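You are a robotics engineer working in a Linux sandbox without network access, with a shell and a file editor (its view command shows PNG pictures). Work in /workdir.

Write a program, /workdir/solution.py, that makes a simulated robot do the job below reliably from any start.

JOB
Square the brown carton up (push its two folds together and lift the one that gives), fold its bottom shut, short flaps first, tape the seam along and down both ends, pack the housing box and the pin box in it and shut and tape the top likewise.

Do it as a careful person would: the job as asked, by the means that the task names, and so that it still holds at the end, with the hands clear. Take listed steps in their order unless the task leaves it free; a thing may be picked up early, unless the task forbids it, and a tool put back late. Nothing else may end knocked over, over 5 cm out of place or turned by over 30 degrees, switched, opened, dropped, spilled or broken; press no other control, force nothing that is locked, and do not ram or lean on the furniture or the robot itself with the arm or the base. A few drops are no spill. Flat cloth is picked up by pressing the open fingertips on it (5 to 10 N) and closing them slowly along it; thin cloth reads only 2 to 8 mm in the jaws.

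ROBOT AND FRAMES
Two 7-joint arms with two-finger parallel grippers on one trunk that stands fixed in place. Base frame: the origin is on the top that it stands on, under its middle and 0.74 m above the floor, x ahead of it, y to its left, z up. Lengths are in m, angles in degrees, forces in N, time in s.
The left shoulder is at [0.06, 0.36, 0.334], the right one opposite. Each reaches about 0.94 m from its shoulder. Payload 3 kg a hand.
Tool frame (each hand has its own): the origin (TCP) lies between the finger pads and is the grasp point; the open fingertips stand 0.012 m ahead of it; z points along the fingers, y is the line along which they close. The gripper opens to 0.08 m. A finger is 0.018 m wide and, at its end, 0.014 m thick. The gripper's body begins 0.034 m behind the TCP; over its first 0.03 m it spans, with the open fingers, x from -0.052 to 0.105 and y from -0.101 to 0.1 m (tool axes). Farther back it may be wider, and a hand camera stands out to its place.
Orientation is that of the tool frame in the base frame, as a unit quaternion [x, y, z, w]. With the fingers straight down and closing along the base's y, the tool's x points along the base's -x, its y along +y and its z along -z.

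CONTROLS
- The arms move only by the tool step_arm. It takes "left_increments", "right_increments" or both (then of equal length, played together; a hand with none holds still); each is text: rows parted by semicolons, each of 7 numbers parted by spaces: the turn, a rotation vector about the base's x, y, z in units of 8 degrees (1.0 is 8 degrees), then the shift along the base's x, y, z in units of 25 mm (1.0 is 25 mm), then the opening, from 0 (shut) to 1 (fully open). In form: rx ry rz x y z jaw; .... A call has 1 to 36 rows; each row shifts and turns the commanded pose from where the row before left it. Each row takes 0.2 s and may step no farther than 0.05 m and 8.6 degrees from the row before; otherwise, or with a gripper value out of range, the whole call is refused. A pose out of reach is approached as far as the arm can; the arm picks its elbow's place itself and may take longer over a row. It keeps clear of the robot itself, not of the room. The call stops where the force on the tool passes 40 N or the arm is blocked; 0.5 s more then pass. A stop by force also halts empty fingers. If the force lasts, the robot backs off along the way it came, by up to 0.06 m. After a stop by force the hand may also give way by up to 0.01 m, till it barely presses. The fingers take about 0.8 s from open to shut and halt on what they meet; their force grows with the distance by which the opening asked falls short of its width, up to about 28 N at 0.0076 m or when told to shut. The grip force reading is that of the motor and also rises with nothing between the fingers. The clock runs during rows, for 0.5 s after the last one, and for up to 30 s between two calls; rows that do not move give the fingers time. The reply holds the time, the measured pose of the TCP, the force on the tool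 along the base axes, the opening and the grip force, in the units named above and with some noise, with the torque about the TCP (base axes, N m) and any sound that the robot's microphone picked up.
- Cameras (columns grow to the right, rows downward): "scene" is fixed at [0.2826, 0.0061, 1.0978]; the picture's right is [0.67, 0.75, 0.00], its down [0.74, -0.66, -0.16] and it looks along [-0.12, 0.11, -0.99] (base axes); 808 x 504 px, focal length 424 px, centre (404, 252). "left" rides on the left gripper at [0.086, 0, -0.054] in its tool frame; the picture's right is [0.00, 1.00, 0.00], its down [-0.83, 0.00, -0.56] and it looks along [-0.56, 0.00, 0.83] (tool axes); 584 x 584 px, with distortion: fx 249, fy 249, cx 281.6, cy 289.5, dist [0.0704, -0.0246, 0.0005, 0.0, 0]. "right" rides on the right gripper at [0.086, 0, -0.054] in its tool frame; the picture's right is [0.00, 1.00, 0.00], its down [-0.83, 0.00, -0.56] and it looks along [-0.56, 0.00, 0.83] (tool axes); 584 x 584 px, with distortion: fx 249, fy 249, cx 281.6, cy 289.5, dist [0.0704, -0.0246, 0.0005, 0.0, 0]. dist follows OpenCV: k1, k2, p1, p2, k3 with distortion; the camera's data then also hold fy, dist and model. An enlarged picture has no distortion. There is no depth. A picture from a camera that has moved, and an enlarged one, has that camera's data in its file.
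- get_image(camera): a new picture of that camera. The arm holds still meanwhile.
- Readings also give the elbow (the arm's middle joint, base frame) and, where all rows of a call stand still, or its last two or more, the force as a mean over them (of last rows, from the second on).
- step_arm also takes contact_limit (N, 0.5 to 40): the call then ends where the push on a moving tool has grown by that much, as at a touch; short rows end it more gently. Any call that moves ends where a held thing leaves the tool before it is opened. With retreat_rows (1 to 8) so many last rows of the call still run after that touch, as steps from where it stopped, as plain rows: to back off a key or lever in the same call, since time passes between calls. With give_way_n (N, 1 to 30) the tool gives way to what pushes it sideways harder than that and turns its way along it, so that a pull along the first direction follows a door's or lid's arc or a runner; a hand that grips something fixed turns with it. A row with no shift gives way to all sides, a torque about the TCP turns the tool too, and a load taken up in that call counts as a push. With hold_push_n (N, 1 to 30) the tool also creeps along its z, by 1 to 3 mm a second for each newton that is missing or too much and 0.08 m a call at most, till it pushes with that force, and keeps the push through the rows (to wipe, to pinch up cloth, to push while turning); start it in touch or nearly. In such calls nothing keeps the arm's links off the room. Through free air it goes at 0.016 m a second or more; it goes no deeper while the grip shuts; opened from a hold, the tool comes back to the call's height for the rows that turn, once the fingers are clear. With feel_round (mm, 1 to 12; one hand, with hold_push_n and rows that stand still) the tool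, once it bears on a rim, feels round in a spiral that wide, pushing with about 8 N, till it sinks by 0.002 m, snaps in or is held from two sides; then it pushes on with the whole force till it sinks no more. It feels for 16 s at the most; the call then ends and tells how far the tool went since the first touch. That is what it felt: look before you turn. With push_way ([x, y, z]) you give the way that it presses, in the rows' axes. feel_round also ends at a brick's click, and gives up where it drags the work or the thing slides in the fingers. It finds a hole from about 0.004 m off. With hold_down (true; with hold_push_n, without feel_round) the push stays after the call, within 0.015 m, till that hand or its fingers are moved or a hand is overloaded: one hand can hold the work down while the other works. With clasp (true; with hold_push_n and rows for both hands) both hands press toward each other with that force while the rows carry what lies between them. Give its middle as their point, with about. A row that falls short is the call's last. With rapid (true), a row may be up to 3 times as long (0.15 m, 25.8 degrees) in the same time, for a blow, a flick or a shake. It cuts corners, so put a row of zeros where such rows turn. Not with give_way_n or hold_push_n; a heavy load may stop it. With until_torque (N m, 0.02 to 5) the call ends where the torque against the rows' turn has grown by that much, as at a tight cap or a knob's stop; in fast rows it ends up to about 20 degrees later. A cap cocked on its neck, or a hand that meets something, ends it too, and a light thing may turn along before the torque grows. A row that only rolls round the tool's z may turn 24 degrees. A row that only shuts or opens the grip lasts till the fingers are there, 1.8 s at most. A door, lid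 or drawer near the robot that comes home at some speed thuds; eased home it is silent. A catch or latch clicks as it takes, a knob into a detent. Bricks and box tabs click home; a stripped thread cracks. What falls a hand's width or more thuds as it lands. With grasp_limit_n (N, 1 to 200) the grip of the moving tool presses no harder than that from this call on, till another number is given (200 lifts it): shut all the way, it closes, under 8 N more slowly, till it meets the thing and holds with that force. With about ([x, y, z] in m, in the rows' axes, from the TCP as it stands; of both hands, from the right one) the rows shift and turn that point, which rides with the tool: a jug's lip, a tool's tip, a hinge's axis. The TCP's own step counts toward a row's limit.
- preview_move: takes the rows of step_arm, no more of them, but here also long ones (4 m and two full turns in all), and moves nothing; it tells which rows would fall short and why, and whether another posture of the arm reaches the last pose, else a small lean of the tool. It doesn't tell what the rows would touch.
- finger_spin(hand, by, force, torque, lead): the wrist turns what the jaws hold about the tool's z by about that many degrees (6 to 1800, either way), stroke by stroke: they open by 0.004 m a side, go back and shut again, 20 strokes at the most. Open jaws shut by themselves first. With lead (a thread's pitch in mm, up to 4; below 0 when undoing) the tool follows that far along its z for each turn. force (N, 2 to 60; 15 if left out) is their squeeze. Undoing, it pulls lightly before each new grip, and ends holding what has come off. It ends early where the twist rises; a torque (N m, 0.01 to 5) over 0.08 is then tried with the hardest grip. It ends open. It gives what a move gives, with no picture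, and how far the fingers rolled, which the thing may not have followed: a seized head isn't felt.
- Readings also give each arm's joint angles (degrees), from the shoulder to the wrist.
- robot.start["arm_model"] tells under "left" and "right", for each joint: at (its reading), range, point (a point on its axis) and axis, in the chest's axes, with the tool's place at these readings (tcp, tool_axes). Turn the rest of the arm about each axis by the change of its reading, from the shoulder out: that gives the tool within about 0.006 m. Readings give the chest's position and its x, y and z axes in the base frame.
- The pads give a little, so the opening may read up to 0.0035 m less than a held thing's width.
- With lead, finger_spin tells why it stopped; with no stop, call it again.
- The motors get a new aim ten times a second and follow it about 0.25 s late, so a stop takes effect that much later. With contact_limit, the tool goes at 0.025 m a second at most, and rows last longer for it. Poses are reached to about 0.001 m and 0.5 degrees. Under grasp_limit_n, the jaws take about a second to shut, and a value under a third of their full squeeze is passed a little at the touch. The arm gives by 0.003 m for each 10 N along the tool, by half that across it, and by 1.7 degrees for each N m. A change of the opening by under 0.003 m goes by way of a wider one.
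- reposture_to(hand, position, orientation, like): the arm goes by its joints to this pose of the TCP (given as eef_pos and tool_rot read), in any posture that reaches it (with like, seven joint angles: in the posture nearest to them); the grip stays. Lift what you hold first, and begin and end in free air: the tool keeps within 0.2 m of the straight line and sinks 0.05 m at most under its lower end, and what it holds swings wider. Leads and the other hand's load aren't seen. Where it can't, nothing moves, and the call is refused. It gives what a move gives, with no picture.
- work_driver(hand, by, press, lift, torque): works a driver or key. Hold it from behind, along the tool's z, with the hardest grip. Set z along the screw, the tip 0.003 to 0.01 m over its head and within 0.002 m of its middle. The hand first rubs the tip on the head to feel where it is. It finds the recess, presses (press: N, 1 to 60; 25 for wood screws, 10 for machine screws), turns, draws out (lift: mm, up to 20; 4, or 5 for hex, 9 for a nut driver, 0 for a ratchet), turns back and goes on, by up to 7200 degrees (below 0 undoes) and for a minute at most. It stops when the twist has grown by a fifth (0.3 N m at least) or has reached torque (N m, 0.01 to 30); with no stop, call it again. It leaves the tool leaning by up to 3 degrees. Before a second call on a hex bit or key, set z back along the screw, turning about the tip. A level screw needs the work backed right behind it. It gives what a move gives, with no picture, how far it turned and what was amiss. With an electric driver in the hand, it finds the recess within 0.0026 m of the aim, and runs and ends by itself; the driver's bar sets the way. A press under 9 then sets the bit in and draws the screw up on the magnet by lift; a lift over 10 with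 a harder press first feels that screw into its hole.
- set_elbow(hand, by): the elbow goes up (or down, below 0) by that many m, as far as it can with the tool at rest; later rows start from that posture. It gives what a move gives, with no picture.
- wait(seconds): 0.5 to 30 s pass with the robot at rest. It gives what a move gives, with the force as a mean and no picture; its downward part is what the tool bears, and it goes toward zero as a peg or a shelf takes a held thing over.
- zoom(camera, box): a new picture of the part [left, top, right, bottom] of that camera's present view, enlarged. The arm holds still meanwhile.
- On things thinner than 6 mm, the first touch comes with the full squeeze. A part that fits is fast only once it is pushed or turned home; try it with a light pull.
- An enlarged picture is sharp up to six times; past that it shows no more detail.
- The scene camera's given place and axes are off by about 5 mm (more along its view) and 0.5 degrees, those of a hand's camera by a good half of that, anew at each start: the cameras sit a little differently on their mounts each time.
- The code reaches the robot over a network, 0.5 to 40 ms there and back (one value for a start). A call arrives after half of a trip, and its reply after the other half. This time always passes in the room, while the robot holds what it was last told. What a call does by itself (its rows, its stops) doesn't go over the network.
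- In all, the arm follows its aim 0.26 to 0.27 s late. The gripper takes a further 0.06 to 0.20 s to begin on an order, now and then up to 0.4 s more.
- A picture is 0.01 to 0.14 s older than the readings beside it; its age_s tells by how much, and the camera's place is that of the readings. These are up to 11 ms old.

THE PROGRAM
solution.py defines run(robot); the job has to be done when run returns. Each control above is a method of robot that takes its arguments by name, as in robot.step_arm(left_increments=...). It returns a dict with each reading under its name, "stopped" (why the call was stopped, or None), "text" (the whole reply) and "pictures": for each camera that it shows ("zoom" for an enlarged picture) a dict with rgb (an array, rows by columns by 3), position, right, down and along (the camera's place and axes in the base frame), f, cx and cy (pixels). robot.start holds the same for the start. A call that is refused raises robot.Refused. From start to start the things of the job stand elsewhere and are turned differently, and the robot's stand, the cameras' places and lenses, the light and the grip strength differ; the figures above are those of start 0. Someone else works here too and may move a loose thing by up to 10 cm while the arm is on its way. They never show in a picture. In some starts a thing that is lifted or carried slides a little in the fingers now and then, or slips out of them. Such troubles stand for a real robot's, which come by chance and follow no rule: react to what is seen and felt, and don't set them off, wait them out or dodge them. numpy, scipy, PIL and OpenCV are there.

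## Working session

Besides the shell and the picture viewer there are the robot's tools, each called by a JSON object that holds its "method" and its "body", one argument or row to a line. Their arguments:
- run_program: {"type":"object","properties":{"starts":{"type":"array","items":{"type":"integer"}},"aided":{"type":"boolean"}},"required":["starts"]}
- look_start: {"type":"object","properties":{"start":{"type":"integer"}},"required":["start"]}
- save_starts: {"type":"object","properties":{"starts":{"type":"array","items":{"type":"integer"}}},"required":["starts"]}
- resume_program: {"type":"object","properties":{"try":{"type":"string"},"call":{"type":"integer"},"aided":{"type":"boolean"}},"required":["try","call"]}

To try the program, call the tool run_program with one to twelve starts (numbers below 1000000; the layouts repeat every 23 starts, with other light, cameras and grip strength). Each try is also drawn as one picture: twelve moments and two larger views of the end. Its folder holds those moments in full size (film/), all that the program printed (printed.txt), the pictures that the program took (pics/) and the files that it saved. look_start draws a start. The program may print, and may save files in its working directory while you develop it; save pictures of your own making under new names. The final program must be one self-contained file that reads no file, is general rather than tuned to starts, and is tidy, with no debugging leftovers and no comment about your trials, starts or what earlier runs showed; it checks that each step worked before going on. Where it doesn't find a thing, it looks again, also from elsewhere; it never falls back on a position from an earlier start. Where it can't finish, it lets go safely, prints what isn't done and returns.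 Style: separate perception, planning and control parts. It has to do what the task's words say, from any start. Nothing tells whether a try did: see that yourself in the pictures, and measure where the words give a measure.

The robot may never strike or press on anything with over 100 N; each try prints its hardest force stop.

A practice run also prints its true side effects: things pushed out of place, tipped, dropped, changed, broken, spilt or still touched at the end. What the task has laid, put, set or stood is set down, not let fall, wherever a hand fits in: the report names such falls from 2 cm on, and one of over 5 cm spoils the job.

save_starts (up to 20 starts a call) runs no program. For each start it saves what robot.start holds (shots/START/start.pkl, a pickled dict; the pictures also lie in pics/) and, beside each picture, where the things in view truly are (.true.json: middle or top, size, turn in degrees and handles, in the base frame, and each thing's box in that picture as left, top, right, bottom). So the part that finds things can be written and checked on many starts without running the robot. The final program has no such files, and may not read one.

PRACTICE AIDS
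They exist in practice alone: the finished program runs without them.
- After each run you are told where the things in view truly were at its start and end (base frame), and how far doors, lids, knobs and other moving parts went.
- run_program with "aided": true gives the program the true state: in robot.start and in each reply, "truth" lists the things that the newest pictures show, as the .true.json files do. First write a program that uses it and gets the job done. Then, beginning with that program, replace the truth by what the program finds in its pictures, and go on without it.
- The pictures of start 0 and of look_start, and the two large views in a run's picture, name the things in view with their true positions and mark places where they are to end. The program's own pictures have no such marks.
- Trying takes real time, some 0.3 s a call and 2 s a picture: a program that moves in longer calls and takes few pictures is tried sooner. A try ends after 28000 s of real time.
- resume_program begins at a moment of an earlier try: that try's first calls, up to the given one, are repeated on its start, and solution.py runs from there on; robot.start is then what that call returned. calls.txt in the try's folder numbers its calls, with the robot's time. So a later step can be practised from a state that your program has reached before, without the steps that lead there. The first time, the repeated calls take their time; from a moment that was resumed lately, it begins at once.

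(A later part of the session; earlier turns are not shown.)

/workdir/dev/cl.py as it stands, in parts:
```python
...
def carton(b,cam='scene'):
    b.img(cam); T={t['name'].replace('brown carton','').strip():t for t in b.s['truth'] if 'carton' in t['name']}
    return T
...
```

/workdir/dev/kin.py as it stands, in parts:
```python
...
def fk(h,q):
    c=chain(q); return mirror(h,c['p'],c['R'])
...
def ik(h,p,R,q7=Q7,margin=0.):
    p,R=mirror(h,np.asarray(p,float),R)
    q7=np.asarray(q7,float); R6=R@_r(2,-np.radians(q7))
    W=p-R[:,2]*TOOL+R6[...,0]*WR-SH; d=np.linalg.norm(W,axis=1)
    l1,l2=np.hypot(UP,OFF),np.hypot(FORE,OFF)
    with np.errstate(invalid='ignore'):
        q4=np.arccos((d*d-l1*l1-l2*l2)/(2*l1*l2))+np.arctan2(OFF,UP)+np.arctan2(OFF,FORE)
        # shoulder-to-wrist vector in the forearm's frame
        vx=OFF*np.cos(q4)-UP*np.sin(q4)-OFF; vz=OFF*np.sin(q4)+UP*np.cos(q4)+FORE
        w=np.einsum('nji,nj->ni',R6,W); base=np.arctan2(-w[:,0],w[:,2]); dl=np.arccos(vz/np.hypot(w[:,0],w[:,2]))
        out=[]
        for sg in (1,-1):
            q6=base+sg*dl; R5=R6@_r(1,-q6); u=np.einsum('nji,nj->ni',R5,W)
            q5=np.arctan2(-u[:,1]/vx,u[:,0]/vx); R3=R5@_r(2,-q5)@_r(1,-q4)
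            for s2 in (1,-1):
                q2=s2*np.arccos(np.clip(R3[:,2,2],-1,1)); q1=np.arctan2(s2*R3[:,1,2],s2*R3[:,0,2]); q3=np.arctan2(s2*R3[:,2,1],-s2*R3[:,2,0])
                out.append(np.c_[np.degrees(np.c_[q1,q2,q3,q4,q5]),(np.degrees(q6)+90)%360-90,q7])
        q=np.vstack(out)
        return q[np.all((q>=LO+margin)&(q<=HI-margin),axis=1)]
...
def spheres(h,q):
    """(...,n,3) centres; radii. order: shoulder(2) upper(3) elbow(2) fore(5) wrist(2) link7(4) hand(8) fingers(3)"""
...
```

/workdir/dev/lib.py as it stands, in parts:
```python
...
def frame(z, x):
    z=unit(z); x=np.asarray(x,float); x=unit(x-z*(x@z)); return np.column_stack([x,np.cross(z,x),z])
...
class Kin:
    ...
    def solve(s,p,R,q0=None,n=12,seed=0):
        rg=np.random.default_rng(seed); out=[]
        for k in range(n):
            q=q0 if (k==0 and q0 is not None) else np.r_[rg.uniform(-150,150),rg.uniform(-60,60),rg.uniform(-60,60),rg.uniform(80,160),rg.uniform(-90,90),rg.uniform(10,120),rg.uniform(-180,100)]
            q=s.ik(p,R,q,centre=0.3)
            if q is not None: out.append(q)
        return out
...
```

View /workdir/view/a.png

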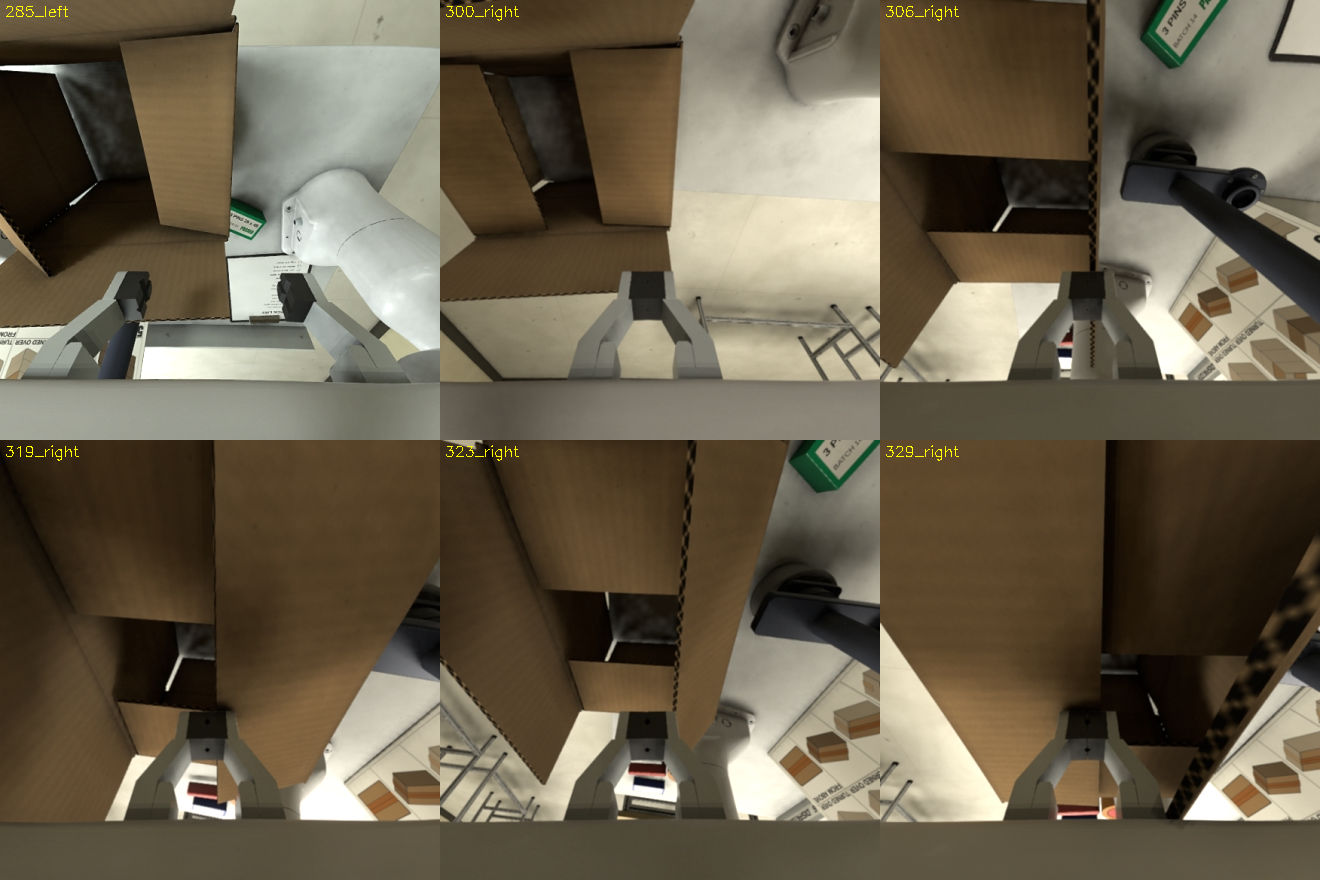

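```bash
mkdir -p /workdir/src && cd /workdir/src && cat > a_base.py <<'E'
"""Square up a flat carton, tape its bottom, pack two boxes into it and tape its top.

Parts, in this order: geometry, the robot's body, the things' shapes, perception,
planning, control, and the job itself. Lengths are in m, angles in degrees, and
poses are 4 x 4 matrices in the base frame.
"""
import itertools
from dataclasses import dataclass, field, replace

import cv2
import numpy as np
from scipy.optimize import least_squares
from scipy.spatial.transform import Rotation


class Trouble(Exception):
    """A step has not worked."""


class Dropped(Trouble):
    """A held thing has left the fingers."""


# ======================================================================================
# Geometry
# ======================================================================================

X, Y, Z = np.eye(3)
MIRROR = np.diag([1.0, -1.0, 1.0, 1.0])


def vec(*values):
    return np.array(values, float)


def cos(angle):
    return np.cos(np.radians(angle))


def sin(angle):
    return np.sin(np.radians(angle))


def wrap(angle, period=360):
    return (angle + period / 2) % period - period / 2


def turn(axis, angle):
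    return Rotation.from_rotvec(np.asarray(axis) * np.radians(angle)).as_matrix()


def axes(z, x):
    """The orientation whose z points along z and whose x is nearest to x."""
    z = z / np.linalg.norm(z)
    x = x - z * (x @ z)
    x = x / np.linalg.norm(x)
    return np.column_stack([x, np.cross(z, x), z])


def pose(place=(0, 0, 0), rotation=np.eye(3)):
    result = np.eye(4)
    result[:3, :3], result[:3, 3] = rotation, place
    return result


def flat_pose(x, y, yaw):
    return pose((x, y, 0), turn(Z, yaw))


def moved(frame, shift):
    return pose(shift) @ frame


def carry_points(frame, points):
    return np.asarray(points) @ frame[:3, :3].T + frame[:3, 3]


def mirrored(frame, side):
    """The frame itself for the left side (+1), its mirror image for the right (-1)."""
    return frame if side > 0 else MIRROR @ frame @ MIRROR


def difference(start, end):
    """Shift and rotation vector (degrees) that lead from one pose to another."""
    spin = Rotation.from_matrix(end[:3, :3] @ start[:3, :3].T).as_rotvec(degrees=True)
    return end[:3, 3] - start[:3, 3], spin


def steps_between(start, end, stride, swing):
    shift, spin = difference(start, end)
    return max(1, int(np.ceil(max(np.linalg.norm(shift) / stride, np.linalg.norm(spin) / swing) - 1e-6)))


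def subdivide(way, stride, swing):
    poses = [way[0]]
    for start, end in zip(way, way[1:]):
        shift, spin = difference(start, end)
        count = steps_between(start, end, stride, swing)
        for part in np.arange(1, count + 1) / count:
            poses.append(pose(start[:3, 3] + shift * part, turn(spin, part) @ start[:3, :3]))
    return poses


def cuboid(low, high):
    return np.array(list(itertools.product(*zip(low, high))), float)


# ======================================================================================
# The robot's body
# ======================================================================================

LEFT, RIGHT = 1, -1                      # an arm is named by its side; -arm is the other one
ARM_NAME = {LEFT: "left", RIGHT: "right"}
SHOULDER = vec(0.06, -0.36, 0.334)       # of the right arm; the left one is its mirror image
JOINT_LOW = vec(-164, -99, -164, 6, -164, -33, -209)
JOINT_HIGH = vec(164, 99, 164, 174, 164, 179, 119)
UPPER_ARM, ELBOW_STEP, FOREARM, WRIST_STEP, TOOL_LENGTH = 0.316, 0.0825, 0.384, 0.088, 0.207
REST = vec(0, -40, 0, 100, 0, 80, -20)   # high above the table, out of the other arm's way
JAW_SPAN, FINGER_TIP, FINGER_THICKNESS, FINGER_HALF_WIDTH = 0.08, 0.012, 0.014, 0.009

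# Spheres (x, y, z, radius) that cover the hand (tool frame) and the fixed parts (base frame).
HAND_SPHERES = np.array([[0, y, -0.066, 0.034] for y in (-0.068, -0.034, 0, 0.034, 0.068)]
                        + [[0.088, 0, -0.058, 0.02], [0.055, 0, -0.07, 0.014], [-0.04, 0, -0.064, 0.02]]
                        + [[0, y, -0.012, 0.014] for y in (-0.045, 0, 0.045)])
BASE_SPHERES = np.array([[x, y, z, r] for y in (-0.36, 0.36) for x, z, r in (
    (0.06, 0.05, 0.075), (0.06, 0.12, 0.065), (0.06, 0.19, 0.06), (0.06, 0.26, 0.06), (-0.02, 0.06, 0.075))])
POST_SPHERES = np.array([[0, 0, 0.03, 0.055], [0, 0, 0.08, 0.055], [0.03, 0, 0.14, 0.035],
                         [-0.03, 0, 0.14, 0.04], [-0.09, 0, 0.14, 0.04], [-0.15, 0, 0.95, 0.1]]
                        + [[0.018 - 0.24 * z, 0, z, 0.03] for z in np.arange(0.18, 0.9, 0.04)])
FORE, WRIST, HAND = 7, 12, 18            # where these parts begin in an arm's list of spheres
NO_LOAD = np.zeros((0, 4))


def _about(axis, radians):
    i, j = (axis + 1) % 3, (axis + 2) % 3
    result = np.zeros(np.shape(radians) + (3, 3))
    result[..., axis, axis] = 1
    result[..., i, i] = result[..., j, j] = np.cos(radians)
    result[..., j, i] = np.sin(radians)
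    result[..., i, j] = -result[..., j, i]
    return result


class Chain:
    """The right arm's links for one posture or for an array of postures."""

    def __init__(self, joints):
        angles = np.radians(np.asarray(joints, float))
        self.turns = [_about(2, angles[..., 0])]
        for i in range(1, 7):
            self.turns.append(self.turns[-1] @ _about(1 if i % 2 else 2, angles[..., i]))
        upper, fore, wrist = self.turns[2], self.turns[3], self.turns[5]
        self.elbow = SHOULDER + upper[..., 2] * UPPER_ARM + upper[..., 0] * ELBOW_STEP
        self.wrist = self.elbow - fore[..., 0] * ELBOW_STEP + fore[..., 2] * FOREARM
        self.flange = self.wrist - wrist[..., 0] * WRIST_STEP
        self.tcp = self.flange + wrist[..., 2] * TOOL_LENGTH
        self.axes = np.stack([r[..., 1 if i % 2 else 2] for i, r in enumerate(self.turns)], -2)

    def jacobian(self):
        shoulder = np.broadcast_to(SHOULDER, self.tcp.shape)
        pivots = np.stack([shoulder] * 3 + [self.elbow, self.wrist, self.wrist, self.flange], -2)
        shifts = np.cross(self.axes, self.tcp[..., None, :] - pivots)
        return np.concatenate([shifts, 0.3 * self.axes], -1).swapaxes(-1, -2)


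def tool_pose(arm, joints):
    chain = Chain(joints)
    return mirrored(pose(chain.tcp, chain.turns[6]), -arm)


def arm_spheres(arm, joints, load=NO_LOAD):
    """Centres and radii of the spheres that cover an arm, its hand and what the hand holds."""
    chain = Chain(joints)
    _, lift, upper, bend, fore, side, roll = np.moveaxis(chain.axes, -2, 0)
    links = ([(SHOULDER + lift * d, 0.065) for d in (0.06, -0.06)]
             + [(SHOULDER + upper * d, 0.06) for d in (0.1, 0.17, 0.24)]
             + [(chain.elbow + bend * d, 0.062) for d in (0.05, -0.05)]
             + [(chain.wrist - fore * d + side * s, r) for d, s, r in (
                 (0.31, 0, 0.06), (0.23, 0, 0.06), (0.17, 0.05, 0.045), (0.12, 0.08, 0.035),
                 (0.06, 0.08, 0.04), (0, 0.075, 0.052), (0, 0, 0.055))]
             + [(chain.flange + roll * d, 0.047) for d in (-0.04, 0.01, 0.06, 0.09)])
    flip = vec(1, -arm, 1)
    held = np.vstack([HAND_SPHERES, load])
    on_tool = chain.tcp[..., None, :] + (held[:, :3] * flip) @ chain.turns[6].swapaxes(-1, -2)
    centres = np.concatenate([np.stack([c for c, _ in links], -2), on_tool], -2)
    return centres * flip, np.r_[[r for _, r in links], held[:, 3]]


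def joint_margin(joints):
    return np.minimum(joints - JOINT_LOW, JOINT_HIGH - joints).min(-1)


def postures(arm, tool, spacing=10):
    """Postures that reach a pose, about `spacing` degrees apart (closed form over the last joint)."""
    tool = mirrored(tool, -arm)
    q7 = np.radians(np.arange(JOINT_LOW[6], JOINT_HIGH[6], 0.5))
    r6 = tool[:3, :3] @ _about(2, -q7)
    wrist = tool[:3, 3] - tool[:3, 2] * TOOL_LENGTH + r6[..., 0] * WRIST_STEP - SHOULDER
    upper, fore = np.hypot(UPPER_ARM, ELBOW_STEP), np.hypot(FOREARM, ELBOW_STEP)
    found = []
    with np.errstate(invalid="ignore", divide="ignore"):
        q4 = (np.arccos(((wrist ** 2).sum(1) - upper ** 2 - fore ** 2) / (2 * upper * fore))
              + np.arctan2(ELBOW_STEP, UPPER_ARM) + np.arctan2(ELBOW_STEP, FOREARM))
        across = ELBOW_STEP * (np.cos(q4) - 1) - UPPER_ARM * np.sin(q4)
        along = ELBOW_STEP * np.sin(q4) + UPPER_ARM * np.cos(q4) + FOREARM
        w6 = np.einsum("nji,nj->ni", r6, wrist)
        for bend, lean in itertools.product((1, -1), repeat=2):
            q6 = np.arctan2(-w6[:, 0], w6[:, 2]) + bend * np.arccos(along / np.hypot(w6[:, 0], w6[:, 2]))
            r5 = r6 @ _about(1, -q6)
            w5 = np.einsum("nji,nj->ni", r5, wrist)
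            q5 = np.arctan2(-w5[:, 1] / across, w5[:, 0] / across)
            r3 = r5 @ _about(2, -q5) @ _about(1, -q4)
            q1 = np.arctan2(lean * r3[:, 1, 2], lean * r3[:, 0, 2])
            q2 = lean * np.arccos(np.clip(r3[:, 2, 2], -1, 1))
            q3 = np.arctan2(lean * r3[:, 2, 1], -lean * r3[:, 2, 0])
            q6 = (q6 + np.pi / 2) % (2 * np.pi) - np.pi / 2
            last = None
            joints = np.degrees(np.c_[q1, q2, q3, q4, q5, q6, q7])
            for candidate in joints[joint_margin(joints) > 3]:
                if last is None or np.abs(candidate - last).max() > spacing:
                    found.append(candidate)
                    last = candidate
    return np.reshape(found, (-1, 7))


def follow(arm, starts, poses):
    """How the arm tracks poses from each start posture: joint paths and the worst pose errors."""
    joints, path, worst = np.array(starts, float), [], 0
    for target in poses:
        target = mirrored(target, -arm)
        for _ in range(2):
            chain = Chain(joints)
            jacobian, off = chain.jacobian(), target[:3, :3] @ chain.turns[6].swapaxes(-1, -2)
            twist = (off - off.swapaxes(-1, -2))[:, [2, 0, 1], [1, 2, 0]]
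            error = np.c_[target[:3, 3] - chain.tcp, 0.15 * twist]
            gram = jacobian @ jacobian.swapaxes(-1, -2) + 2e-5 * np.eye(6)
            step = np.degrees(jacobian.swapaxes(-1, -2) @ np.linalg.solve(gram, error[..., None]))[..., 0]
            joints = joints + step / np.maximum(1, np.abs(step).max(1, keepdims=True) / 8)
        path.append(joints)
        worst = np.maximum(worst, np.linalg.norm(error, axis=1))
    return np.stack(path, 1), worst
E
cat > d_plan.py <<'E'
# ======================================================================================
# Planning: room to move
# ======================================================================================

@dataclass
class Block:
    """A box that the arms keep clear of."""
    frame: np.ndarray
    half: np.ndarray

    @classmethod
    def around(cls, frame, points):
        low, high = np.min(points, 0), np.max(points, 0)
        return cls(frame @ pose((low + high) / 2), (high - low) / 2)

    def gaps(self, centres, radii):
        beyond = np.abs((centres - self.frame[:3, 3]) @ self.frame[:3, :3]) - self.half
        return np.linalg.norm(np.maximum(beyond, 0), axis=-1) + np.minimum(beyond.max(-1), 0) - radii


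def sphere_gap(centres, radii, others, other_radii):
    squares = ((centres ** 2).sum(-1)[..., None] + (others ** 2).sum(-1)[..., None, :]
               - 2 * centres @ others.swapaxes(-1, -2))
    return (np.sqrt(np.maximum(squares, 0)) - radii[:, None] - other_radii).min((-1, -2))


@dataclass
class Room:
    """Where the arms are, what they hold and what stands about."""
    joints: dict
    loads: dict = field(default_factory=lambda: {LEFT: NO_LOAD, RIGHT: NO_LOAD})
    blocks: dict = field(default_factory=dict)

    def with_arm(self, arm, joints):
        return replace(self, joints={**self.joints, arm: joints})

    def clearance(self, arm, joints, touch=()):
        """The least gap in each posture. The hand and its load may touch what `touch` names."""
        centres, radii = arm_spheres(arm, joints, self.loads[arm])

        def part(first, last=None):
            return centres[..., first:last, :], radii[first:last]

        def limbs(name):
            return part(0, HAND if name in touch else None)

        fixed = np.vstack([BASE_SPHERES, POST_SPHERES])
        low, low_radii = limbs("table")
        gaps = [(low[..., 2] - low_radii).min(-1),
                sphere_gap(*part(2), fixed[len(BASE_SPHERES):, :3], fixed[len(BASE_SPHERES):, 3]),
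                sphere_gap(*part(5), fixed[:, :3], fixed[:, 3]),
                sphere_gap(*part(10), *part(0, 5)),
                sphere_gap(*part(HAND), *part(FORE, WRIST)),
                sphere_gap(*part(0), *arm_spheres(-arm, self.joints[-arm], self.loads[-arm]))]
        gaps += [block.gaps(*limbs(name)).min(-1) for name, block in self.blocks.items()]
        return np.min(gaps, 0)


@dataclass
class Option:
    """One way, followed from one posture. A score of 1 is roomy, below 0 it cannot be done."""
    score: float
    way: list
    path: np.ndarray


def options(room, arm, way, touch=(), starts=None, spacing=12):
    """Rates a way for every posture that it can begin in."""
    if starts is None:
        starts = postures(arm, way[0], spacing)
        starts = starts[room.clearance(arm, starts, touch) > -0.005] if len(starts) else starts
    if not len(starts):
        return []
    paths, errors = follow(arm, starts, subdivide(way, 0.008, 2.5))
    samples = paths[:, ::-3]
    dexterity = np.linalg.svd(Chain(samples).jacobian(), compute_uv=False)[..., -1].min(1)
    scores = np.min([joint_margin(paths).min(1) / 16, room.clearance(arm, samples, touch).min(1) / 0.03,
                     (dexterity - 0.005) / 0.025, 1.5 - errors / 0.004], 0)
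    return sorted((Option(score, way, path) for score, path in zip(scores, paths)), key=lambda o: -o.score)


def ranked(room, arm, found):
    """Workable options, the roomy ones that begin near the present posture first."""
    def merit(option):
        return min(option.score, 0.9) - 0.0008 * np.abs(option.path[0] - room.joints[arm]).sum()
    return sorted((option for option in found if option.score > 0), key=merit, reverse=True)


def route(room, arm, goal, seed=0, margin=0.03):
    """Postures that lead to the goal in straight joint moves (two random trees), or None."""
    ends = np.array([room.joints[arm], goal])
    end_gaps = room.clearance(arm, ends) - 0.003
    random = np.random.default_rng(seed)

    def free(a, b):
        line = np.linspace(a, b, int(np.abs(a - b).max() / 2.5) + 2)
        away = np.maximum(np.abs(line[:, None] - ends).max(-1) - 4, 0)
        return np.all(room.clearance(arm, line) >= np.minimum(margin, (end_gaps + 0.0008 * away).min(1)))

    def nearest(tree, joints):
        return tree[np.linalg.norm([branch[-1] - joints for branch in tree], axis=1).argmin()]

    if free(*ends):
        return [goal]
    trees = [[[ends[0]]], [[ends[1]]]]
    for i in range(1500):
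        own, other = trees[i % 2], trees[1 - i % 2]
        lure = ends[0] + (ends[1] - ends[0]) * random.uniform() + random.normal(0, random.uniform(15, 60), 7)
        branch = nearest(own, lure)
        step = np.clip(lure, JOINT_LOW + 8, JOINT_HIGH - 8) - branch[-1]
        tip = branch[-1] + step * min(1, random.uniform(10, 50) / np.abs(step).max())
        if not free(branch[-1], tip):
            continue
        own.append(branch + [tip])
        if free(tip, nearest(other, tip)[-1]):
            path = (own[-1] + nearest(other, tip)[::-1])[::-1 if i % 2 else 1]
            for _ in range(40):
                first, last = np.sort(random.integers(0, len(path), 2))
                if last > first + 1 and free(path[first], path[last]):
                    path = path[:first + 1] + path[last:]
            return path[1:]
    return None
E
cat > /workdir/dev/build.py <<'E'
import glob,sys
def source(): return '\n\n'.join(open(f).read() for f in sorted(glob.glob('/workdir/src/[a-z]_*.py')))
if __name__=='__main__':
    s=source(); open('/workdir/dev/main.py','w').write(s); compile(s,'main','exec')
    if len(sys.argv)>1: open('/workdir/solution.py','w').write(s)
E
cd /workdir/dev && python3 build.py && python3 - <<'E'
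from main import *
import kin,time
np.set_printoptions(precision=3,suppress=True,linewidth=160)
q=vec(20,10,-30,140,10,100,-40)
for arm,h in((1,'left'),(-1,'right')):
    T=tool_pose(arm,q); p,R=kin.fk(h,q); print(np.abs(T[:3,3]-p).max(),np.abs(T[:3,:3]-R).max())
    C,r=arm_spheres(arm,q); C2,r2=kin.spheres(h,q); print(np.abs(np.sort(C,0)-np.sort(C2,0)).max())
    t=time.time(); qs=postures(arm,T); print(len(qs),max(np.abs(tool_pose(arm,x)-T).max() for x in qs),time.time()-t)
room=Room({1:REST,-1:REST}); t=time.time(); o=options(room,1,[T,moved(T,Z*0.1)]); print(len(o),o[0].score,time.time()-t)
print(route(room,1,o[0].path[0]))
E
```

```text
0.0 0.0
0.0
50 1.6653345369377348e-15 0.0050961971282958984
0.0 0.0
0.0
50 1.6653345369377348e-15 0.004630088806152344Traceback (most recent call last):
  File "<stdin>", line 9, in <module>
IndexError: list index out of range
```

```bash
cd /workdir/src && cat > b_shapes.py <<'E'
# ======================================================================================
# The things' shapes: each is a list of convex solids, given by their corners
# ======================================================================================

LENGTH, WIDTH, BOARD, FLAP = 0.24, 0.172, 0.004, 0.086      # the carton, between its hinges
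SHORT_HINGE, LONG_HINGE = 0.047, 0.0505                     # from the walls' middle
OPEN_END, SHUT_END = LONG_HINGE + FLAP, LONG_HINGE + BOARD
SHORT_FLAPS, LONG_FLAPS = ("+y", "-y"), ("+x", "-x")

BOX_SIZE = {"housing box": vec(0.125, 0.054, 0.03), "pin box": vec(0.085, 0.056, 0.04)}

# The gun's frame: x toward its nose, z up as it lies, the origin at half its thickness.
GUN_HALF_THICKNESS = 0.029
ROLLER, ROLLER_RADIUS = vec(0.1415, -0.049, 0), 0.012
ROLL, ROLL_RADIUS = vec(0.0375, 0.011, 0), 0.0535
HANDLE = cuboid((-0.152, -0.026, -0.015), (-0.018, -0.004, 0.015))
GUN_SPHERES = np.array([[x, -0.015, 0, 0.02] for x in (-0.135, -0.1, -0.07)]
                       + [[*ROLL, 0.058], [0.1, -0.03, 0, 0.03], [*ROLLER, 0.025]])


def tube_section(opening):
    """Hinges (y, z) of the carton on its long wall: near fold, foot, far fold, shoulder."""
    rise = WIDTH * vec(cos(opening), sin(opening))
    near, foot = vec(-LENGTH / 2, BOARD), vec(LENGTH / 2, BOARD)
    return np.array([near, foot, foot + rise, near + rise])


def tube_shape(opening, side):
    """The carton on its long wall, with the fold that gives on the given side."""
    grown = tube_section(opening) + BOARD * np.array([[-1, -1], [1, -1], [1, 1], [-1, 1]])
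    return [np.array([[x, side * y, z] for x in (-OPEN_END, OPEN_END) for y, z in grown])]


@dataclass
class Carton:
    """The carton on end. Its seam runs along its y, and `bends` are those of the upper flaps."""
    x: float
    y: float
    yaw: float
    middle: float                        # height of the walls' middle
    shear: float = 0.0
    bends: dict = field(default_factory=lambda: dict.fromkeys(SHORT_FLAPS + LONG_FLAPS, 0.0))

    @property
    def frame(self):
        return flat_pose(self.x, self.y, self.yaw)

    @property
    def top(self):
        return self.middle + SHUT_END

    def hinge(self, flap):
        """A flap's hinge in the carton's frame: x runs along it, y points into the carton."""
        sign, across = (1 if flap[0] == "+" else -1), turn(Z, self.shear) @ X
        if flap in SHORT_FLAPS:
            return pose(sign * Y * LENGTH / 2 + Z * (self.middle + SHORT_HINGE), axes(Z, -sign * across))
        return pose(sign * across * WIDTH / 2 + Z * (self.middle + LONG_HINGE), axes(Z, sign * Y))

    def shape(self):
        walls, flaps = [], []
        for flap, bend in self.bends.items():
            hinge = self.hinge(flap)
            half = (WIDTH if flap in SHORT_FLAPS else LENGTH) / 2
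            walls.append(carry_points(hinge, cuboid((-half, -BOARD, -hinge[2, 3]), (half, 0, 0))))
            board = cuboid((0.002 - half, -BOARD, 0), (half - 0.002, 0, FLAP))
            flaps.append(carry_points(hinge @ pose(rotation=turn(X, -bend)), board))
        return [np.vstack(walls)] + flaps


def box_shape(size):
    return [cuboid(size * (-0.5, -0.5, 0), size * (0.5, 0.5, 1))]


def gun_shape():
    rim = [ROLL + ROLL_RADIUS * vec(cos(a), sin(a), 0) + Z * z for a in range(0, 360, 15) for z in (-0.024, 0.024)]
    return [HANDLE, np.array(rim)]
E
cat > e_ways.py <<'E'
# ======================================================================================
# Planning: the ways of the tool
# ======================================================================================

def hand_down(place, camera_side):
    return pose(place, axes(-Z, camera_side))


def stop_pose(opening, squeeze):
    """The hand that backs the near fold, in the frame of a tube whose far fold is on the left.

    It draws back as the wall beside it rises, till its body bears on that wall.
    """
    height = 0.014 + 0.03 * np.clip((opening - 55) / 30, 0, 1)
    back = FINGER_HALF_WIDTH
    if opening > 30:
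        back = max(back, 0.052 + (BOARD - (height + 0.03) * cos(opening)) / sin(opening))
    return hand_down((0, -LENGTH / 2 - back + squeeze, height), -Y)


def lift_pose(opening, squeeze):
    """The shut hand that lifts the far fold, in the same frame. It swings round as the fold rises."""
    lean, swing = 33, 80 * np.clip((opening - 15) / 65, 0, 1)
    to_wrist = X * cos(swing) - Y * sin(swing)
    rotation = axes(-to_wrist * sin(lean) - Z * cos(lean), -to_wrist)
    y, z = tube_section(opening)[2] + (BOARD * sin(opening) - squeeze - 0.002 * cos(opening), 0.002)
    beside = 0.012 * cos(swing) + FINGER_HALF_WIDTH / cos(lean) * sin(swing)
    return pose(vec(0.01, y + beside, z) - rotation[:, 2] * 0.004, rotation)


def clasp_pose(arm, centre, roll, lean, lean_to=0, gap=0.0):
    """Shut fingertips on an end wall, opposite `centre` (a pose).

    The wrist leans off the wall's normal, forward (`lean_to` 0) or upward (90). At roll 0
    the camera is on top, and a positive roll brings the carton's front end up.
    """
    toward = vec(cos(lean_to), 0, sin(lean_to))
    rotation = turn(np.cross(toward, Y), lean) @ axes(Y, Z) @ turn(Z, -roll)
    normal = rotation[1]
    corner = (FINGER_HALF_WIDTH * abs(normal[0]) + FINGER_THICKNESS * abs(normal[1])) / normal[2]
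    place = -Y * (LENGTH / 2 + BOARD + gap) - rotation[:, 2] * (FINGER_TIP + corner)
    return centre @ mirrored(pose(place, rotation), -arm)


def on_flap(radius, bend):
    """A point of a flap's outer face, in its hinge's frame."""
    return turn(X, -bend) @ vec(0, -BOARD, radius)


def edge_way(hinge, camera_side, offset, last):
    """The fingertips ride on the flap's free edge and lead it round its hinge."""
    return [hinge @ hand_down(on_flap(FLAP, bend) + offset + Z * FINGER_TIP, camera_side)
            for bend in np.arange(0, last + 1, 5)]


def crease_way(hinge, camera_side, jaws):
    """One open finger takes a sprung short flap down inside, while the other passes outside."""
    beside = -0.026 * camera_side + Z * FINGER_TIP
    points = [on_flap(0.062, bend) - Y * (jaws / 2 + FINGER_THICKNESS) for bend in range(40, 91, 10)]
    points += [on_flap(0.048, bend) - Y * jaws / 2 for bend in (102, 114, 126, 138)]
    return [hinge @ hand_down(point + beside, camera_side) for point in points]


def gun_grip(lean=9):
    """The tool in the gun's frame: on the handle next to the roll, leaning toward its butt."""
    return pose((-0.045, -0.015, 0.001), axes(vec(sin(lean), 0, -cos(lean)), -X))


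def gun_pose(y, z, slope):
    """The upright gun in the carton's frame: its roller at (y, z), its handle `slope` up from +y."""
    rotation = axes(X, -Y * cos(slope) - Z * sin(slope))
    return pose(vec(0, y, z) - rotation @ ROLLER, rotation)


def gun_way(carton_frame, grip, stations):
    """Tool poses that lead the roller straight from one station (y, z, slope) to the next."""
    stations, fine = np.array(stations, float), [stations[0]]
    for start, end in zip(stations, stations[1:]):
        fine += list(np.linspace(start, end, int(abs(end[2] - start[2]) / 3) + 2)[1:])
    return [carton_frame @ gun_pose(*station) @ grip for station in fine]


def press_pose(x, y, top, yaw, lean=0, lean_to=Y):
    """Fingertips on the carton's top, the camera `yaw` from +y, the wrist leaning `lean_to`."""
    rotation = turn(np.cross(Z, lean_to), lean) @ turn(Z, yaw) @ axes(-Z, Y)
    return pose(vec(x, y, top + FINGER_HALF_WIDTH * sin(abs(lean))) - rotation[:, 2] * FINGER_TIP, rotation)
E
cd ../dev && python3 build.py && cat > sc.py <<'E'
from main import *
import time,sys
np.set_printoptions(precision=3,suppress=True,linewidth=160)
LF={2:(0.529,-0.25,-90),3:(0.559,-0.073,-87),4:(0.537,-0.137,-85),5:(0.523,-0.193,-91),10:(0.498,-0.187,-78),11:(0.471,-0.053,-87),12:(0.566,-0.134,-90),13:(0.453,-0.284,-93),15:(0.49,-0.091,-76)}
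def leaf(k):
    x,y,yaw=LF[k]; return Block.around(flat_pose(x,y,yaw+90)@pose((-0.0965,0,0),turn(Y,28)),cuboid((0,-0.21,0),(0.03,0.21,0.3)))
def mkroom(side,boxes=True):
    r=Room({1:REST,-1:REST})
    if side<0: r.blocks.update({k:leaf(k) for k in (10,11,13,15)})
    if boxes: r.blocks.update(h=Block.around(flat_pose(0.215,-side*0.295,0),box_shape(BOX_SIZE['housing box'])[0]),p=Block.around(flat_pose(0.215,-side*0.385,0),box_shape(BOX_SIZE['pin box'])[0]))
    return r
def say(o): return 'none' if not o else f"{o[0].score:.2f} n{sum(x.score>0.5 for x in o)} {o[0].path[0].round().astype(int).tolist()}->{o[0].path[-1].round().astype(int).tolist()}"
E
cat > s1.py <<'E'
from sc import *
for side in (-1,):
  for x,y in itertools.product((0.2,),(0.085,0.06,0.04,0.02)):
    F=flat_pose(x,-side*y,0); r=mkroom(side); r.blocks.pop('h'); r.blocks.pop('p')
    wa=[F@mirrored(T,side) for T in [moved(stop_pose(0,-0.02),Z*0.04),stop_pose(0,-0.02)]+[stop_pose(f,0) for f in range(0,91,10)]+[stop_pose(90,-0.02),moved(stop_pose(90,-0.02),Z*0.1)]]
    wc=[F@mirrored(T,side) for T in [moved(lift_pose(2,-0.02),Z*0.04),lift_pose(2,-0.02)]+[lift_pose(f,0) for f in range(2,131,8)]]
    print(x,y,'A',say(options(r,-side,wa,['table']))); print('     C',say(options(r,side,wc,['table'])))
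E
python3 s1.py
```

```text
0.2 0.085 A -1.81 n0 [50, 10, -18, 163, -156, -8, 99]->[58, -15, -23, 168, -193, -26, 138]
     C 0.39 n0 [-61, -23, 102, 168, 54, 55, -14]->[-47, -39, 116, 121, 26, 78, -30]
0.2 0.06 A -1.02 n0 [77, 11, -50, 168, -117, -10, 55]->[160, 19, -135, 167, -152, -29, 88]
     C 0.32 n0 [-61, -29, 100, 169, 57, 58, -20]->[-42, -40, 110, 126, 28, 77, -33]
0.2 0.04 A -0.18 n0 [79, 14, -45, 163, -126, -12, 72]->[160, 17, -130, 165, -152, -29, 94]
     C 0.21 n0 [-64, -25, 99, 171, 52, 54, -21]->[-39, -38, 109, 130, 27, 75, -33]
0.2 0.02 A -0.12 n0 [81, 16, -41, 159, -131, -14, 82]->[163, 14, -126, 162, -156, -29, 104]
     C -0.24 n0 [-64, -38, 100, 170, 61, 63, -30]->[-33, -45, 102, 133, 34, 77, -40]
```

```bash
cd /workdir/dev && cat > s1.py <<'E'
from sc import *
side=-1
def tilt(T,t,dv): return pose(T[:3,3]+X*dv,turn(Y,t)@T[:3,:3])
for x,y in itertools.product((0.2,),(0.085,0.06,0.04)):
    F=flat_pose(x,-side*y,0); r=mkroom(side); r.blocks.pop('h'); r.blocks.pop('p')
    for t,dv in((0,0.05),(10,0.03),(10,0.05),(18,0.03),(18,0.05)):
        wa=[F@mirrored(tilt(T,t,dv),side) for T in [moved(stop_pose(0,-0.02),Z*0.04),stop_pose(0,-0.02)]+[stop_pose(f,0) for f in range(0,91,10)]+[stop_pose(90,-0.01),moved(stop_pose(90,-0.01),Z*0.06+X*0.05)]]
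        print(y,t,dv,'A',say(options(r,-side,wa,['table'])))
    for dv in (0.015,0.03):
        wc=[F@mirrored(moved(T,X*dv),side) for T in [moved(lift_pose(2,-0.02),Z*0.04),lift_pose(2,-0.02)]+[lift_pose(f,0) for f in range(2,131,8)]]
        print('     C',dv,say(options(r,side,wc,['table'])))
E
python3 s1.py
```

```text
0.085 0 0.05 A 0.55 n1 [55, 14, -35, 159, -138, -12, 70]->[68, 12, -55, 152, -155, -23, 80]
0.085 10 0.03 A 0.14 n0 [43, 19, -21, 154, -148, -21, 82]->[45, 14, -31, 148, -161, -31, 87]
0.085 10 0.05 A -0.01 n0 [38, 20, -16, 150, -155, -22, 88]->[37, 15, -23, 145, -164, -32, 90]
0.085 18 0.03 A 0.09 n0 [-41, -46, 98, 171, 80, 62, -112]->[-47, -51, 85, 168, 65, 69, -117]
0.085 18 0.05 A 0.25 n0 [132, 40, -81, 168, 74, 55, -112]->[128, 44, -95, 165, 60, 63, -116]
     C 0.015 0.71 n5 [-85, 82, 71, 163, -73, 85, 73]->[0, 80, 88, 115, -63, 111, 37]
     C 0.03 0.80 n10 [-79, 70, 72, 161, -66, 75, 69]->[0, 70, 83, 115, -57, 104, 32]
0.06 0 0.05 A 0.48 n0 [66, 17, -41, 157, -132, -15, 70]->[79, 15, -63, 151, -147, -25, 76]
0.06 10 0.03 A 0.11 n0 [44, 20, -16, 151, -151, -21, 91]->[44, 14, -25, 147, -162, -31, 93]
0.06 10 0.05 A 0.15 n0 [141, 41, -80, 169, 83, 49, -109]->[138, 45, -96, 168, 68, 57, -112]
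0.06 18 0.03 A 0.19 n0 [142, 52, -81, 168, 83, 68, -109]->[135, 56, -93, 166, 69, 74, -115]
0.06 18 0.05 A 0.34 n0 [133, 37, -80, 166, 73, 53, -108]->[131, 41, -95, 164, 59, 61, -111]
     C 0.015 0.49 n0 [-89, 76, 72, 164, -71, 82, 68]->[-4, 75, 86, 121, -60, 106, 36]
     C 0.03 0.77 n5 [-88, 80, 72, 162, -72, 86, 68]->[-5, 78, 87, 119, -62, 109, 35]
0.04 0 0.05 A 0.48 n0 [68, 18, -38, 154, -135, -16, 78]->[77, 15, -56, 149, -150, -25, 84]
0.04 10 0.03 A 0.08 n0 [148, 38, -80, 170, 83, 47, -103]->[147, 43, -98, 170, 68, 55, -107]
0.04 10 0.05 A 0.24 n0 [141, 38, -79, 168, 81, 47, -106]->[140, 43, -96, 167, 66, 55, -108]
0.04 18 0.03 A 0.30 n0 [143, 51, -80, 166, 82, 67, -106]->[136, 54, -93, 165, 69, 73, -112]
0.04 18 0.05 A 0.43 n0 [133, 36, -79, 165, 72, 53, -105]->[132, 40, -94, 163, 59, 61, -108]
     C 0.015 0.38 n0 [-68, -29, 102, 168, 53, 57, -22]->[-41, -39, 108, 129, 27, 75, -35]
     C 0.03 0.70 n5 [-91, 75, 73, 163, -70, 83, 64]->[-8, 73, 86, 123, -60, 105, 34]
```

```bash
cd /workdir/dev && cat >> sc.py <<'E'
def parts(room,arm,o,touch=()):
    P=o.path; S=P[::3]; C,r=arm_spheres(arm,S,room.loads[arm]); f=np.vstack([BASE_SPHERES,POST_SPHERES])
    g=lambda a,b:(C[:,a:b],r[a:b])
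    d=dict(jm=joint_margin(P).min(),dex=np.linalg.svd(Chain(S).jacobian(),compute_uv=False)[:,-1].min(),base=sphere_gap(*g(5,None),BASE_SPHERES[:,:3],BASE_SPHERES[:,3]).min(),post=sphere_gap(*g(2,None),POST_SPHERES[:,:3],POST_SPHERES[:,3]).min(),self=sphere_gap(*g(10,None),*g(0,5)).min(),fold=sphere_gap(*g(18,None),*g(7,12)).min(),tab=(C[:,:18,2]-r[:18]).min(),htab=(C[:,18:26,2]-r[18:26]).min())
    for k,b in room.blocks.items(): d[k]=b.gaps(*g(0,18 if k in touch else None)).min()
    return ' '.join(f'{k}:{v:.3f}' for k,v in d.items() if k in('jm','dex') or v<0.035)
def best(room,arm,way,touch=(),**kw):
    o=options(room,arm,way,touch,**kw); return say(o)+(' '+parts(room,arm,o[0],touch) if o else '')
E
cat > s1.py <<'E'
from sc import *
side=-1
def tilt(T,t,dv,yw): return pose(T[:3,3]+X*dv,turn(Z,yw)@turn(Y,t)@T[:3,:3])
for x,y in itertools.product((0.2,),(0.06,)):
    F=flat_pose(x,-side*y,0); r=mkroom(side); r.blocks.pop('h'); r.blocks.pop('p')
    for t,dv,yw in itertools.product((-8,0,18),(0.05,0.07),(-25,0,25)):
        wa=[F@mirrored(tilt(T,t,dv,yw),side) for T in [moved(stop_pose(0,-0.02),Z*0.04),stop_pose(0,-0.02)]+[stop_pose(f,0) for f in range(0,91,10)]+[stop_pose(90,-0.015),moved(stop_pose(90,-0.015),Z*0.04)]]
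        print(y,t,dv,yw,'A',best(r,-side,wa,['table'],spacing=6))
E
python3 s1.py
```

```text
0.06 -8 0.05 -25 A 0.66 n4 [69, 15, -13, 156, 151, -10, -160]->[65, 5, -16, 162, 149, -12, -165] jm:11.651 dex:0.022
0.06 -8 0.05 0 A 0.36 n0 [69, 12, -38, 160, -143, -5, 85]->[105, 7, -80, 163, -157, -9, 94] jm:6.961 dex:0.015
0.06 -8 0.05 25 A 0.24 n0 [103, 12, -40, 166, 123, 3, -173]->[107, -2, -55, 170, 127, -7, -191] jm:3.800 dex:0.027 self:0.017
0.06 -8 0.07 -25 A 0.78 n7 [62, 16, -10, 153, 150, -11, -164]->[52, 7, -7, 159, 150, -13, -170] jm:12.430 dex:0.024
0.06 -8 0.07 0 A 0.53 n1 [65, 13, -36, 157, -142, -6, 82]->[90, 8, -67, 160, -155, -10, 89] jm:9.055 dex:0.019
0.06 -8 0.07 25 A 0.36 n0 [36, 11, -12, 159, -141, -4, 50]->[59, 4, -40, 161, -158, -9, 63] jm:6.282 dex:0.013
0.06 0 0.05 -25 A 0.75 n5 [16, 16, 34, 156, 140, -14, -156]->[-17, 10, 57, 159, 149, -17, -176] jm:12.392 dex:0.022
0.06 0 0.05 0 A 0.69 n4 [61, 16, -35, 156, -139, -14, 78]->[73, 10, -52, 159, -153, -17, 85] jm:11.090 dex:0.026
0.06 0 0.05 25 A 0.69 n2 [61, 16, -35, 156, -139, -14, 53]->[73, 10, -52, 159, -153, -17, 60] jm:11.090 dex:0.026
0.06 0 0.07 -25 A 0.89 n7 [61, 18, -36, 153, -138, -16, 99]->[69, 12, -51, 156, -150, -19, 105] jm:14.302 dex:0.030
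0.06 0 0.07 0 A 0.90 n5 [61, 18, -36, 153, -138, -16, 74]->[69, 12, -51, 156, -150, -19, 80] jm:14.344 dex:0.030
0.06 0 0.07 25 A 0.89 n3 [61, 18, -37, 153, -137, -16, 49]->[69, 12, -51, 156, -149, -19, 54] jm:14.302 dex:0.030 11:0.032
0.06 18 0.05 -25 A 0.24 n0 [16, 24, 3, 146, -153, -25, 108]->[12, 17, 0, 150, -158, -29, 106] jm:3.798 dex:0.080 htab:0.022
0.06 18 0.05 0 A 0.16 n0 [133, 40, -80, 166, 75, 57, -109]->[140, 43, -94, 171, 68, 60, -111] jm:2.602 dex:0.081 post:0.024 htab:0.022 11:0.029
0.06 18 0.05 25 A 0.21 n0 [138, 48, -78, 165, 73, 60, -127]->[143, 49, -90, 170, 67, 63, -131] jm:3.721 dex:0.094 post:0.007 htab:0.022 11:0.024
0.06 18 0.07 -25 A 0.25 n0 [129, 47, -80, 165, 84, 64, -95]->[133, 49, -92, 170, 77, 68, -97] jm:4.200 dex:0.095 post:0.007 htab:0.022
0.06 18 0.07 0 A 0.37 n0 [129, 44, -78, 163, 74, 60, -111]->[134, 45, -91, 168, 68, 63, -114] jm:5.951 dex:0.093 post:0.016 htab:0.022 11:0.015
0.06 18 0.07 25 A 0.23 n0 [-57, 29, 74, 165, -51, 39, -46]->[-85, 29, 96, 170, -47, 45, -56] jm:4.193 dex:0.057 self:0.012 htab:0.022 11:0.007 15:0.028
```

```bash
cd /workdir/dev && cat > s2.py <<'E'
from sc import *
def way(arm,c0,c1,air,r0,dr,t0,w0,ta,wa,t1,w1):
    P=lambda c,r,t,w,g=0:clasp_pose(arm,pose(c),r,t,w,g)
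    n=int(abs(dr)/15)+1
    return [P(c0,r0,t0,w0,0.025),P(c0,r0,t0,w0),P(c0+Z*0.02,r0,t0,w0)]+[P(air,r0+dr*s,ta,wa) for s in np.linspace(0,1,n)]+[P(c1+Z*0.02,r0+dr,t1,w1),P(c1,r0+dr,t1,w1),P(c1,r0+dr,t1,w1,0.025)]
if __name__=='__main__':
 for side in (1,-1):
  r=mkroom(side)
  for t,w in ((10,0),(18,0),(26,0),(18,30),(26,30)):
    for r0 in (0,180):
      print('roll',side,t,w,r0,*[best(r,arm,way(arm,vec(0.2,0,0.09),vec(0.2,0,0.137),vec(0.235,0,0.19),r0,97*side,t,w,t,w,t,w),['table']) for arm in ((-1,) if side>0 else (1,-1))],sep=' | ')
E
python3 s2.py
```

```text
roll | 1 | 10 | 0 | 0 | -0.07 n0 [30, 34, -24, 166, 86, 102, -17]->[31, 18, -28, 172, 82, 98, -106] jm:-1.136 dex:0.085 htab:0.030 h:0.013 p:0.003
roll | 1 | 10 | 0 | 180 | -2.09 n0 [-86, -80, 132, 171, 136, 163, -174]->[-74, -82, 134, 180, 169, 169, -242] jm:-33.447 dex:0.072 base:0.014 post:-0.041 self:0.007 fold:-0.002 htab:-0.018 h:0.013 p:0.003
roll | 1 | 18 | 0 | 0 | 0.22 n0 [73, 58, -52, 162, 94, 136, -16]->[81, 50, -63, 167, 90, 134, -108] jm:3.509 dex:0.068 htab:0.030 h:0.013 p:0.004
roll | 1 | 18 | 0 | 180 | -0.11 n0 [-106, 82, 34, 168, -35, 44, -117]->[-128, 91, 32, 172, -54, 60, -194] jm:-1.553 dex:0.118 base:0.009 self:-0.003 htab:-0.018 h:0.013 p:0.004
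roll | 1 | 26 | 0 | 0 | 0.43 n0 [-130, -40, 142, 158, 78, 111, -14]->[-127, -26, 136, 164, 74, 106, -104] jm:8.065 dex:0.072 htab:0.030 h:0.013 p:0.017
roll | 1 | 26 | 0 | 180 | 0.16 n0 [91, -72, -136, 166, -8, 45, -132]->[69, -86, -137, 169, -37, 56, -202] jm:2.565 dex:0.136 self:0.019 htab:-0.018 h:0.013 p:0.017
roll | 1 | 18 | 30 | 0 | -0.14 n0 [-107, -41, 125, 168, 94, 115, -9]->[-97, -22, 107, 174, 86, 102, -98] jm:-2.176 dex:0.030 self:0.026 h:0.028
roll | 1 | 18 | 30 | 180 | -1.05 n0 [-120, 86, 30, 171, -61, 50, -96]->[-136, 92, 30, 176, -68, 64, -184] jm:-5.638 dex:0.102 base:-0.027 self:-0.032 htab:-0.005 h:0.014
roll | 1 | 26 | 30 | 0 | 0.05 n0 [86, 48, -64, 166, 93, 120, -5]->[98, 38, -81, 171, 87, 115, -95] jm:0.866 dex:0.060 h:0.032
roll | 1 | 26 | 30 | 180 | -0.73 n0 [63, -89, -143, 169, -61, 55, -90]->[47, -98, -143, 173, -68, 71, -177] jm:-11.747 dex:0.111 base:-0.004 self:-0.017 htab:0.001 h:0.010
roll | -1 | 10 | 0 | 0 | -0.07 n0 [30, 34, -24, 166, 86, 102, -17]->[31, 18, -28, 172, 82, 97, 88] jm:-1.136 dex:0.085 htab:0.030 h:0.013 p:0.003 | -0.07 n0 [30, 34, -24, 166, 86, 102, -17]->[31, 18, -28, 172, 82, 97, 88] jm:-1.136 dex:0.085 htab:0.030 13:0.035
roll | -1 | 10 | 0 | 180 | -0.07 n0 [30, 34, -24, 166, 86, 102, -197]->[31, 18, -28, 172, 82, 97, -92] jm:-1.136 dex:0.085 htab:-0.018 h:0.013 p:0.003 | -0.07 n0 [30, 34, -24, 166, 86, 102, -197]->[31, 18, -28, 172, 82, 97, -92] jm:-1.136 dex:0.085 htab:-0.018 13:0.035
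roll | -1 | 18 | 0 | 0 | 0.22 n0 [73, 58, -52, 162, 94, 136, -16]->[80, 48, -63, 167, 89, 132, 86] jm:3.552 dex:0.066 htab:0.030 h:0.013 p:0.004 | 0.22 n0 [73, 58, -52, 162, 94, 136, -16]->[80, 48, -63, 167, 89, 132, 86] jm:3.552 dex:0.066 htab:0.030 13:0.013
roll | -1 | 18 | 0 | 180 | 0.22 n0 [-107, -58, 128, 162, 94, 136, -196]->[-100, -48, 117, 167, 89, 132, -94] jm:3.552 dex:0.066 htab:-0.018 h:0.013 p:0.004 | 0.22 n0 [-107, -58, 128, 162, 94, 136, -196]->[-100, -48, 117, 167, 89, 132, -94] jm:3.552 dex:0.066 htab:-0.018 13:0.013
roll | -1 | 26 | 0 | 0 | 0.43 n0 [-130, -40, 142, 158, 78, 111, -14]->[-123, -28, 132, 163, 75, 109, 89] jm:8.181 dex:0.068 htab:0.030 h:0.013 p:0.017 | 0.44 n0 [-20, 31, 19, 160, 62, 77, -4]->[-20, 18, 21, 165, 63, 83, 98] jm:7.027 dex:0.125 htab:0.030 13:0.014
roll | -1 | 26 | 0 | 180 | 0.43 n0 [97, 91, -58, 159, 112, 170, -188]->[94, 76, -67, 162, 94, 159, -96] jm:8.380 dex:0.068 post:0.018 fold:0.016 htab:-0.018 h:0.013 p:0.017 | 0.44 n0 [-20, 31, 19, 160, 62, 77, -184]->[-20, 18, 21, 165, 63, 83, -82] jm:7.027 dex:0.125 htab:-0.018 13:0.014
roll | -1 | 18 | 30 | 0 | -0.14 n0 [73, 41, -55, 168, 94, 115, -9]->[83, 22, -73, 174, 86, 102, 96] jm:-2.166 dex:0.031 self:0.026 h:0.028 | -0.14 n0 [73, 41, -55, 168, 94, 115, -9]->[83, 22, -73, 174, 86, 102, 96] jm:-2.166 dex:0.031 self:0.026
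roll | -1 | 18 | 30 | 180 | -0.14 n0 [73, 41, -55, 168, 94, 115, -189]->[83, 22, -73, 174, 86, 102, -84] jm:-2.166 dex:0.031 self:0.026 htab:-0.005 h:0.014 | -0.14 n0 [73, 41, -55, 168, 94, 115, -189]->[83, 22, -73, 174, 86, 102, -84] jm:-2.166 dex:0.031 self:0.026 htab:-0.005
roll | -1 | 26 | 30 | 0 | 0.06 n0 [86, 48, -64, 166, 93, 120, -5]->[98, 41, -81, 171, 88, 118, 99] jm:0.888 dex:0.063 h:0.032 | 0.06 n0 [86, 48, -64, 166, 93, 120, -5]->[98, 41, -81, 171, 88, 118, 99] jm:0.888 dex:0.063
roll | -1 | 26 | 30 | 180 | 0.06 n0 [86, 48, -64, 166, 93, 120, -185]->[98, 41, -81, 171, 88, 118, -81] jm:0.888 dex:0.063 htab:0.001 h:0.010 | 0.06 n0 [86, 48, -64, 166, 93, 120, -185]->[98, 41, -81, 171, 88, 118, -81] jm:0.888 dex:0.063 htab:0.001
```

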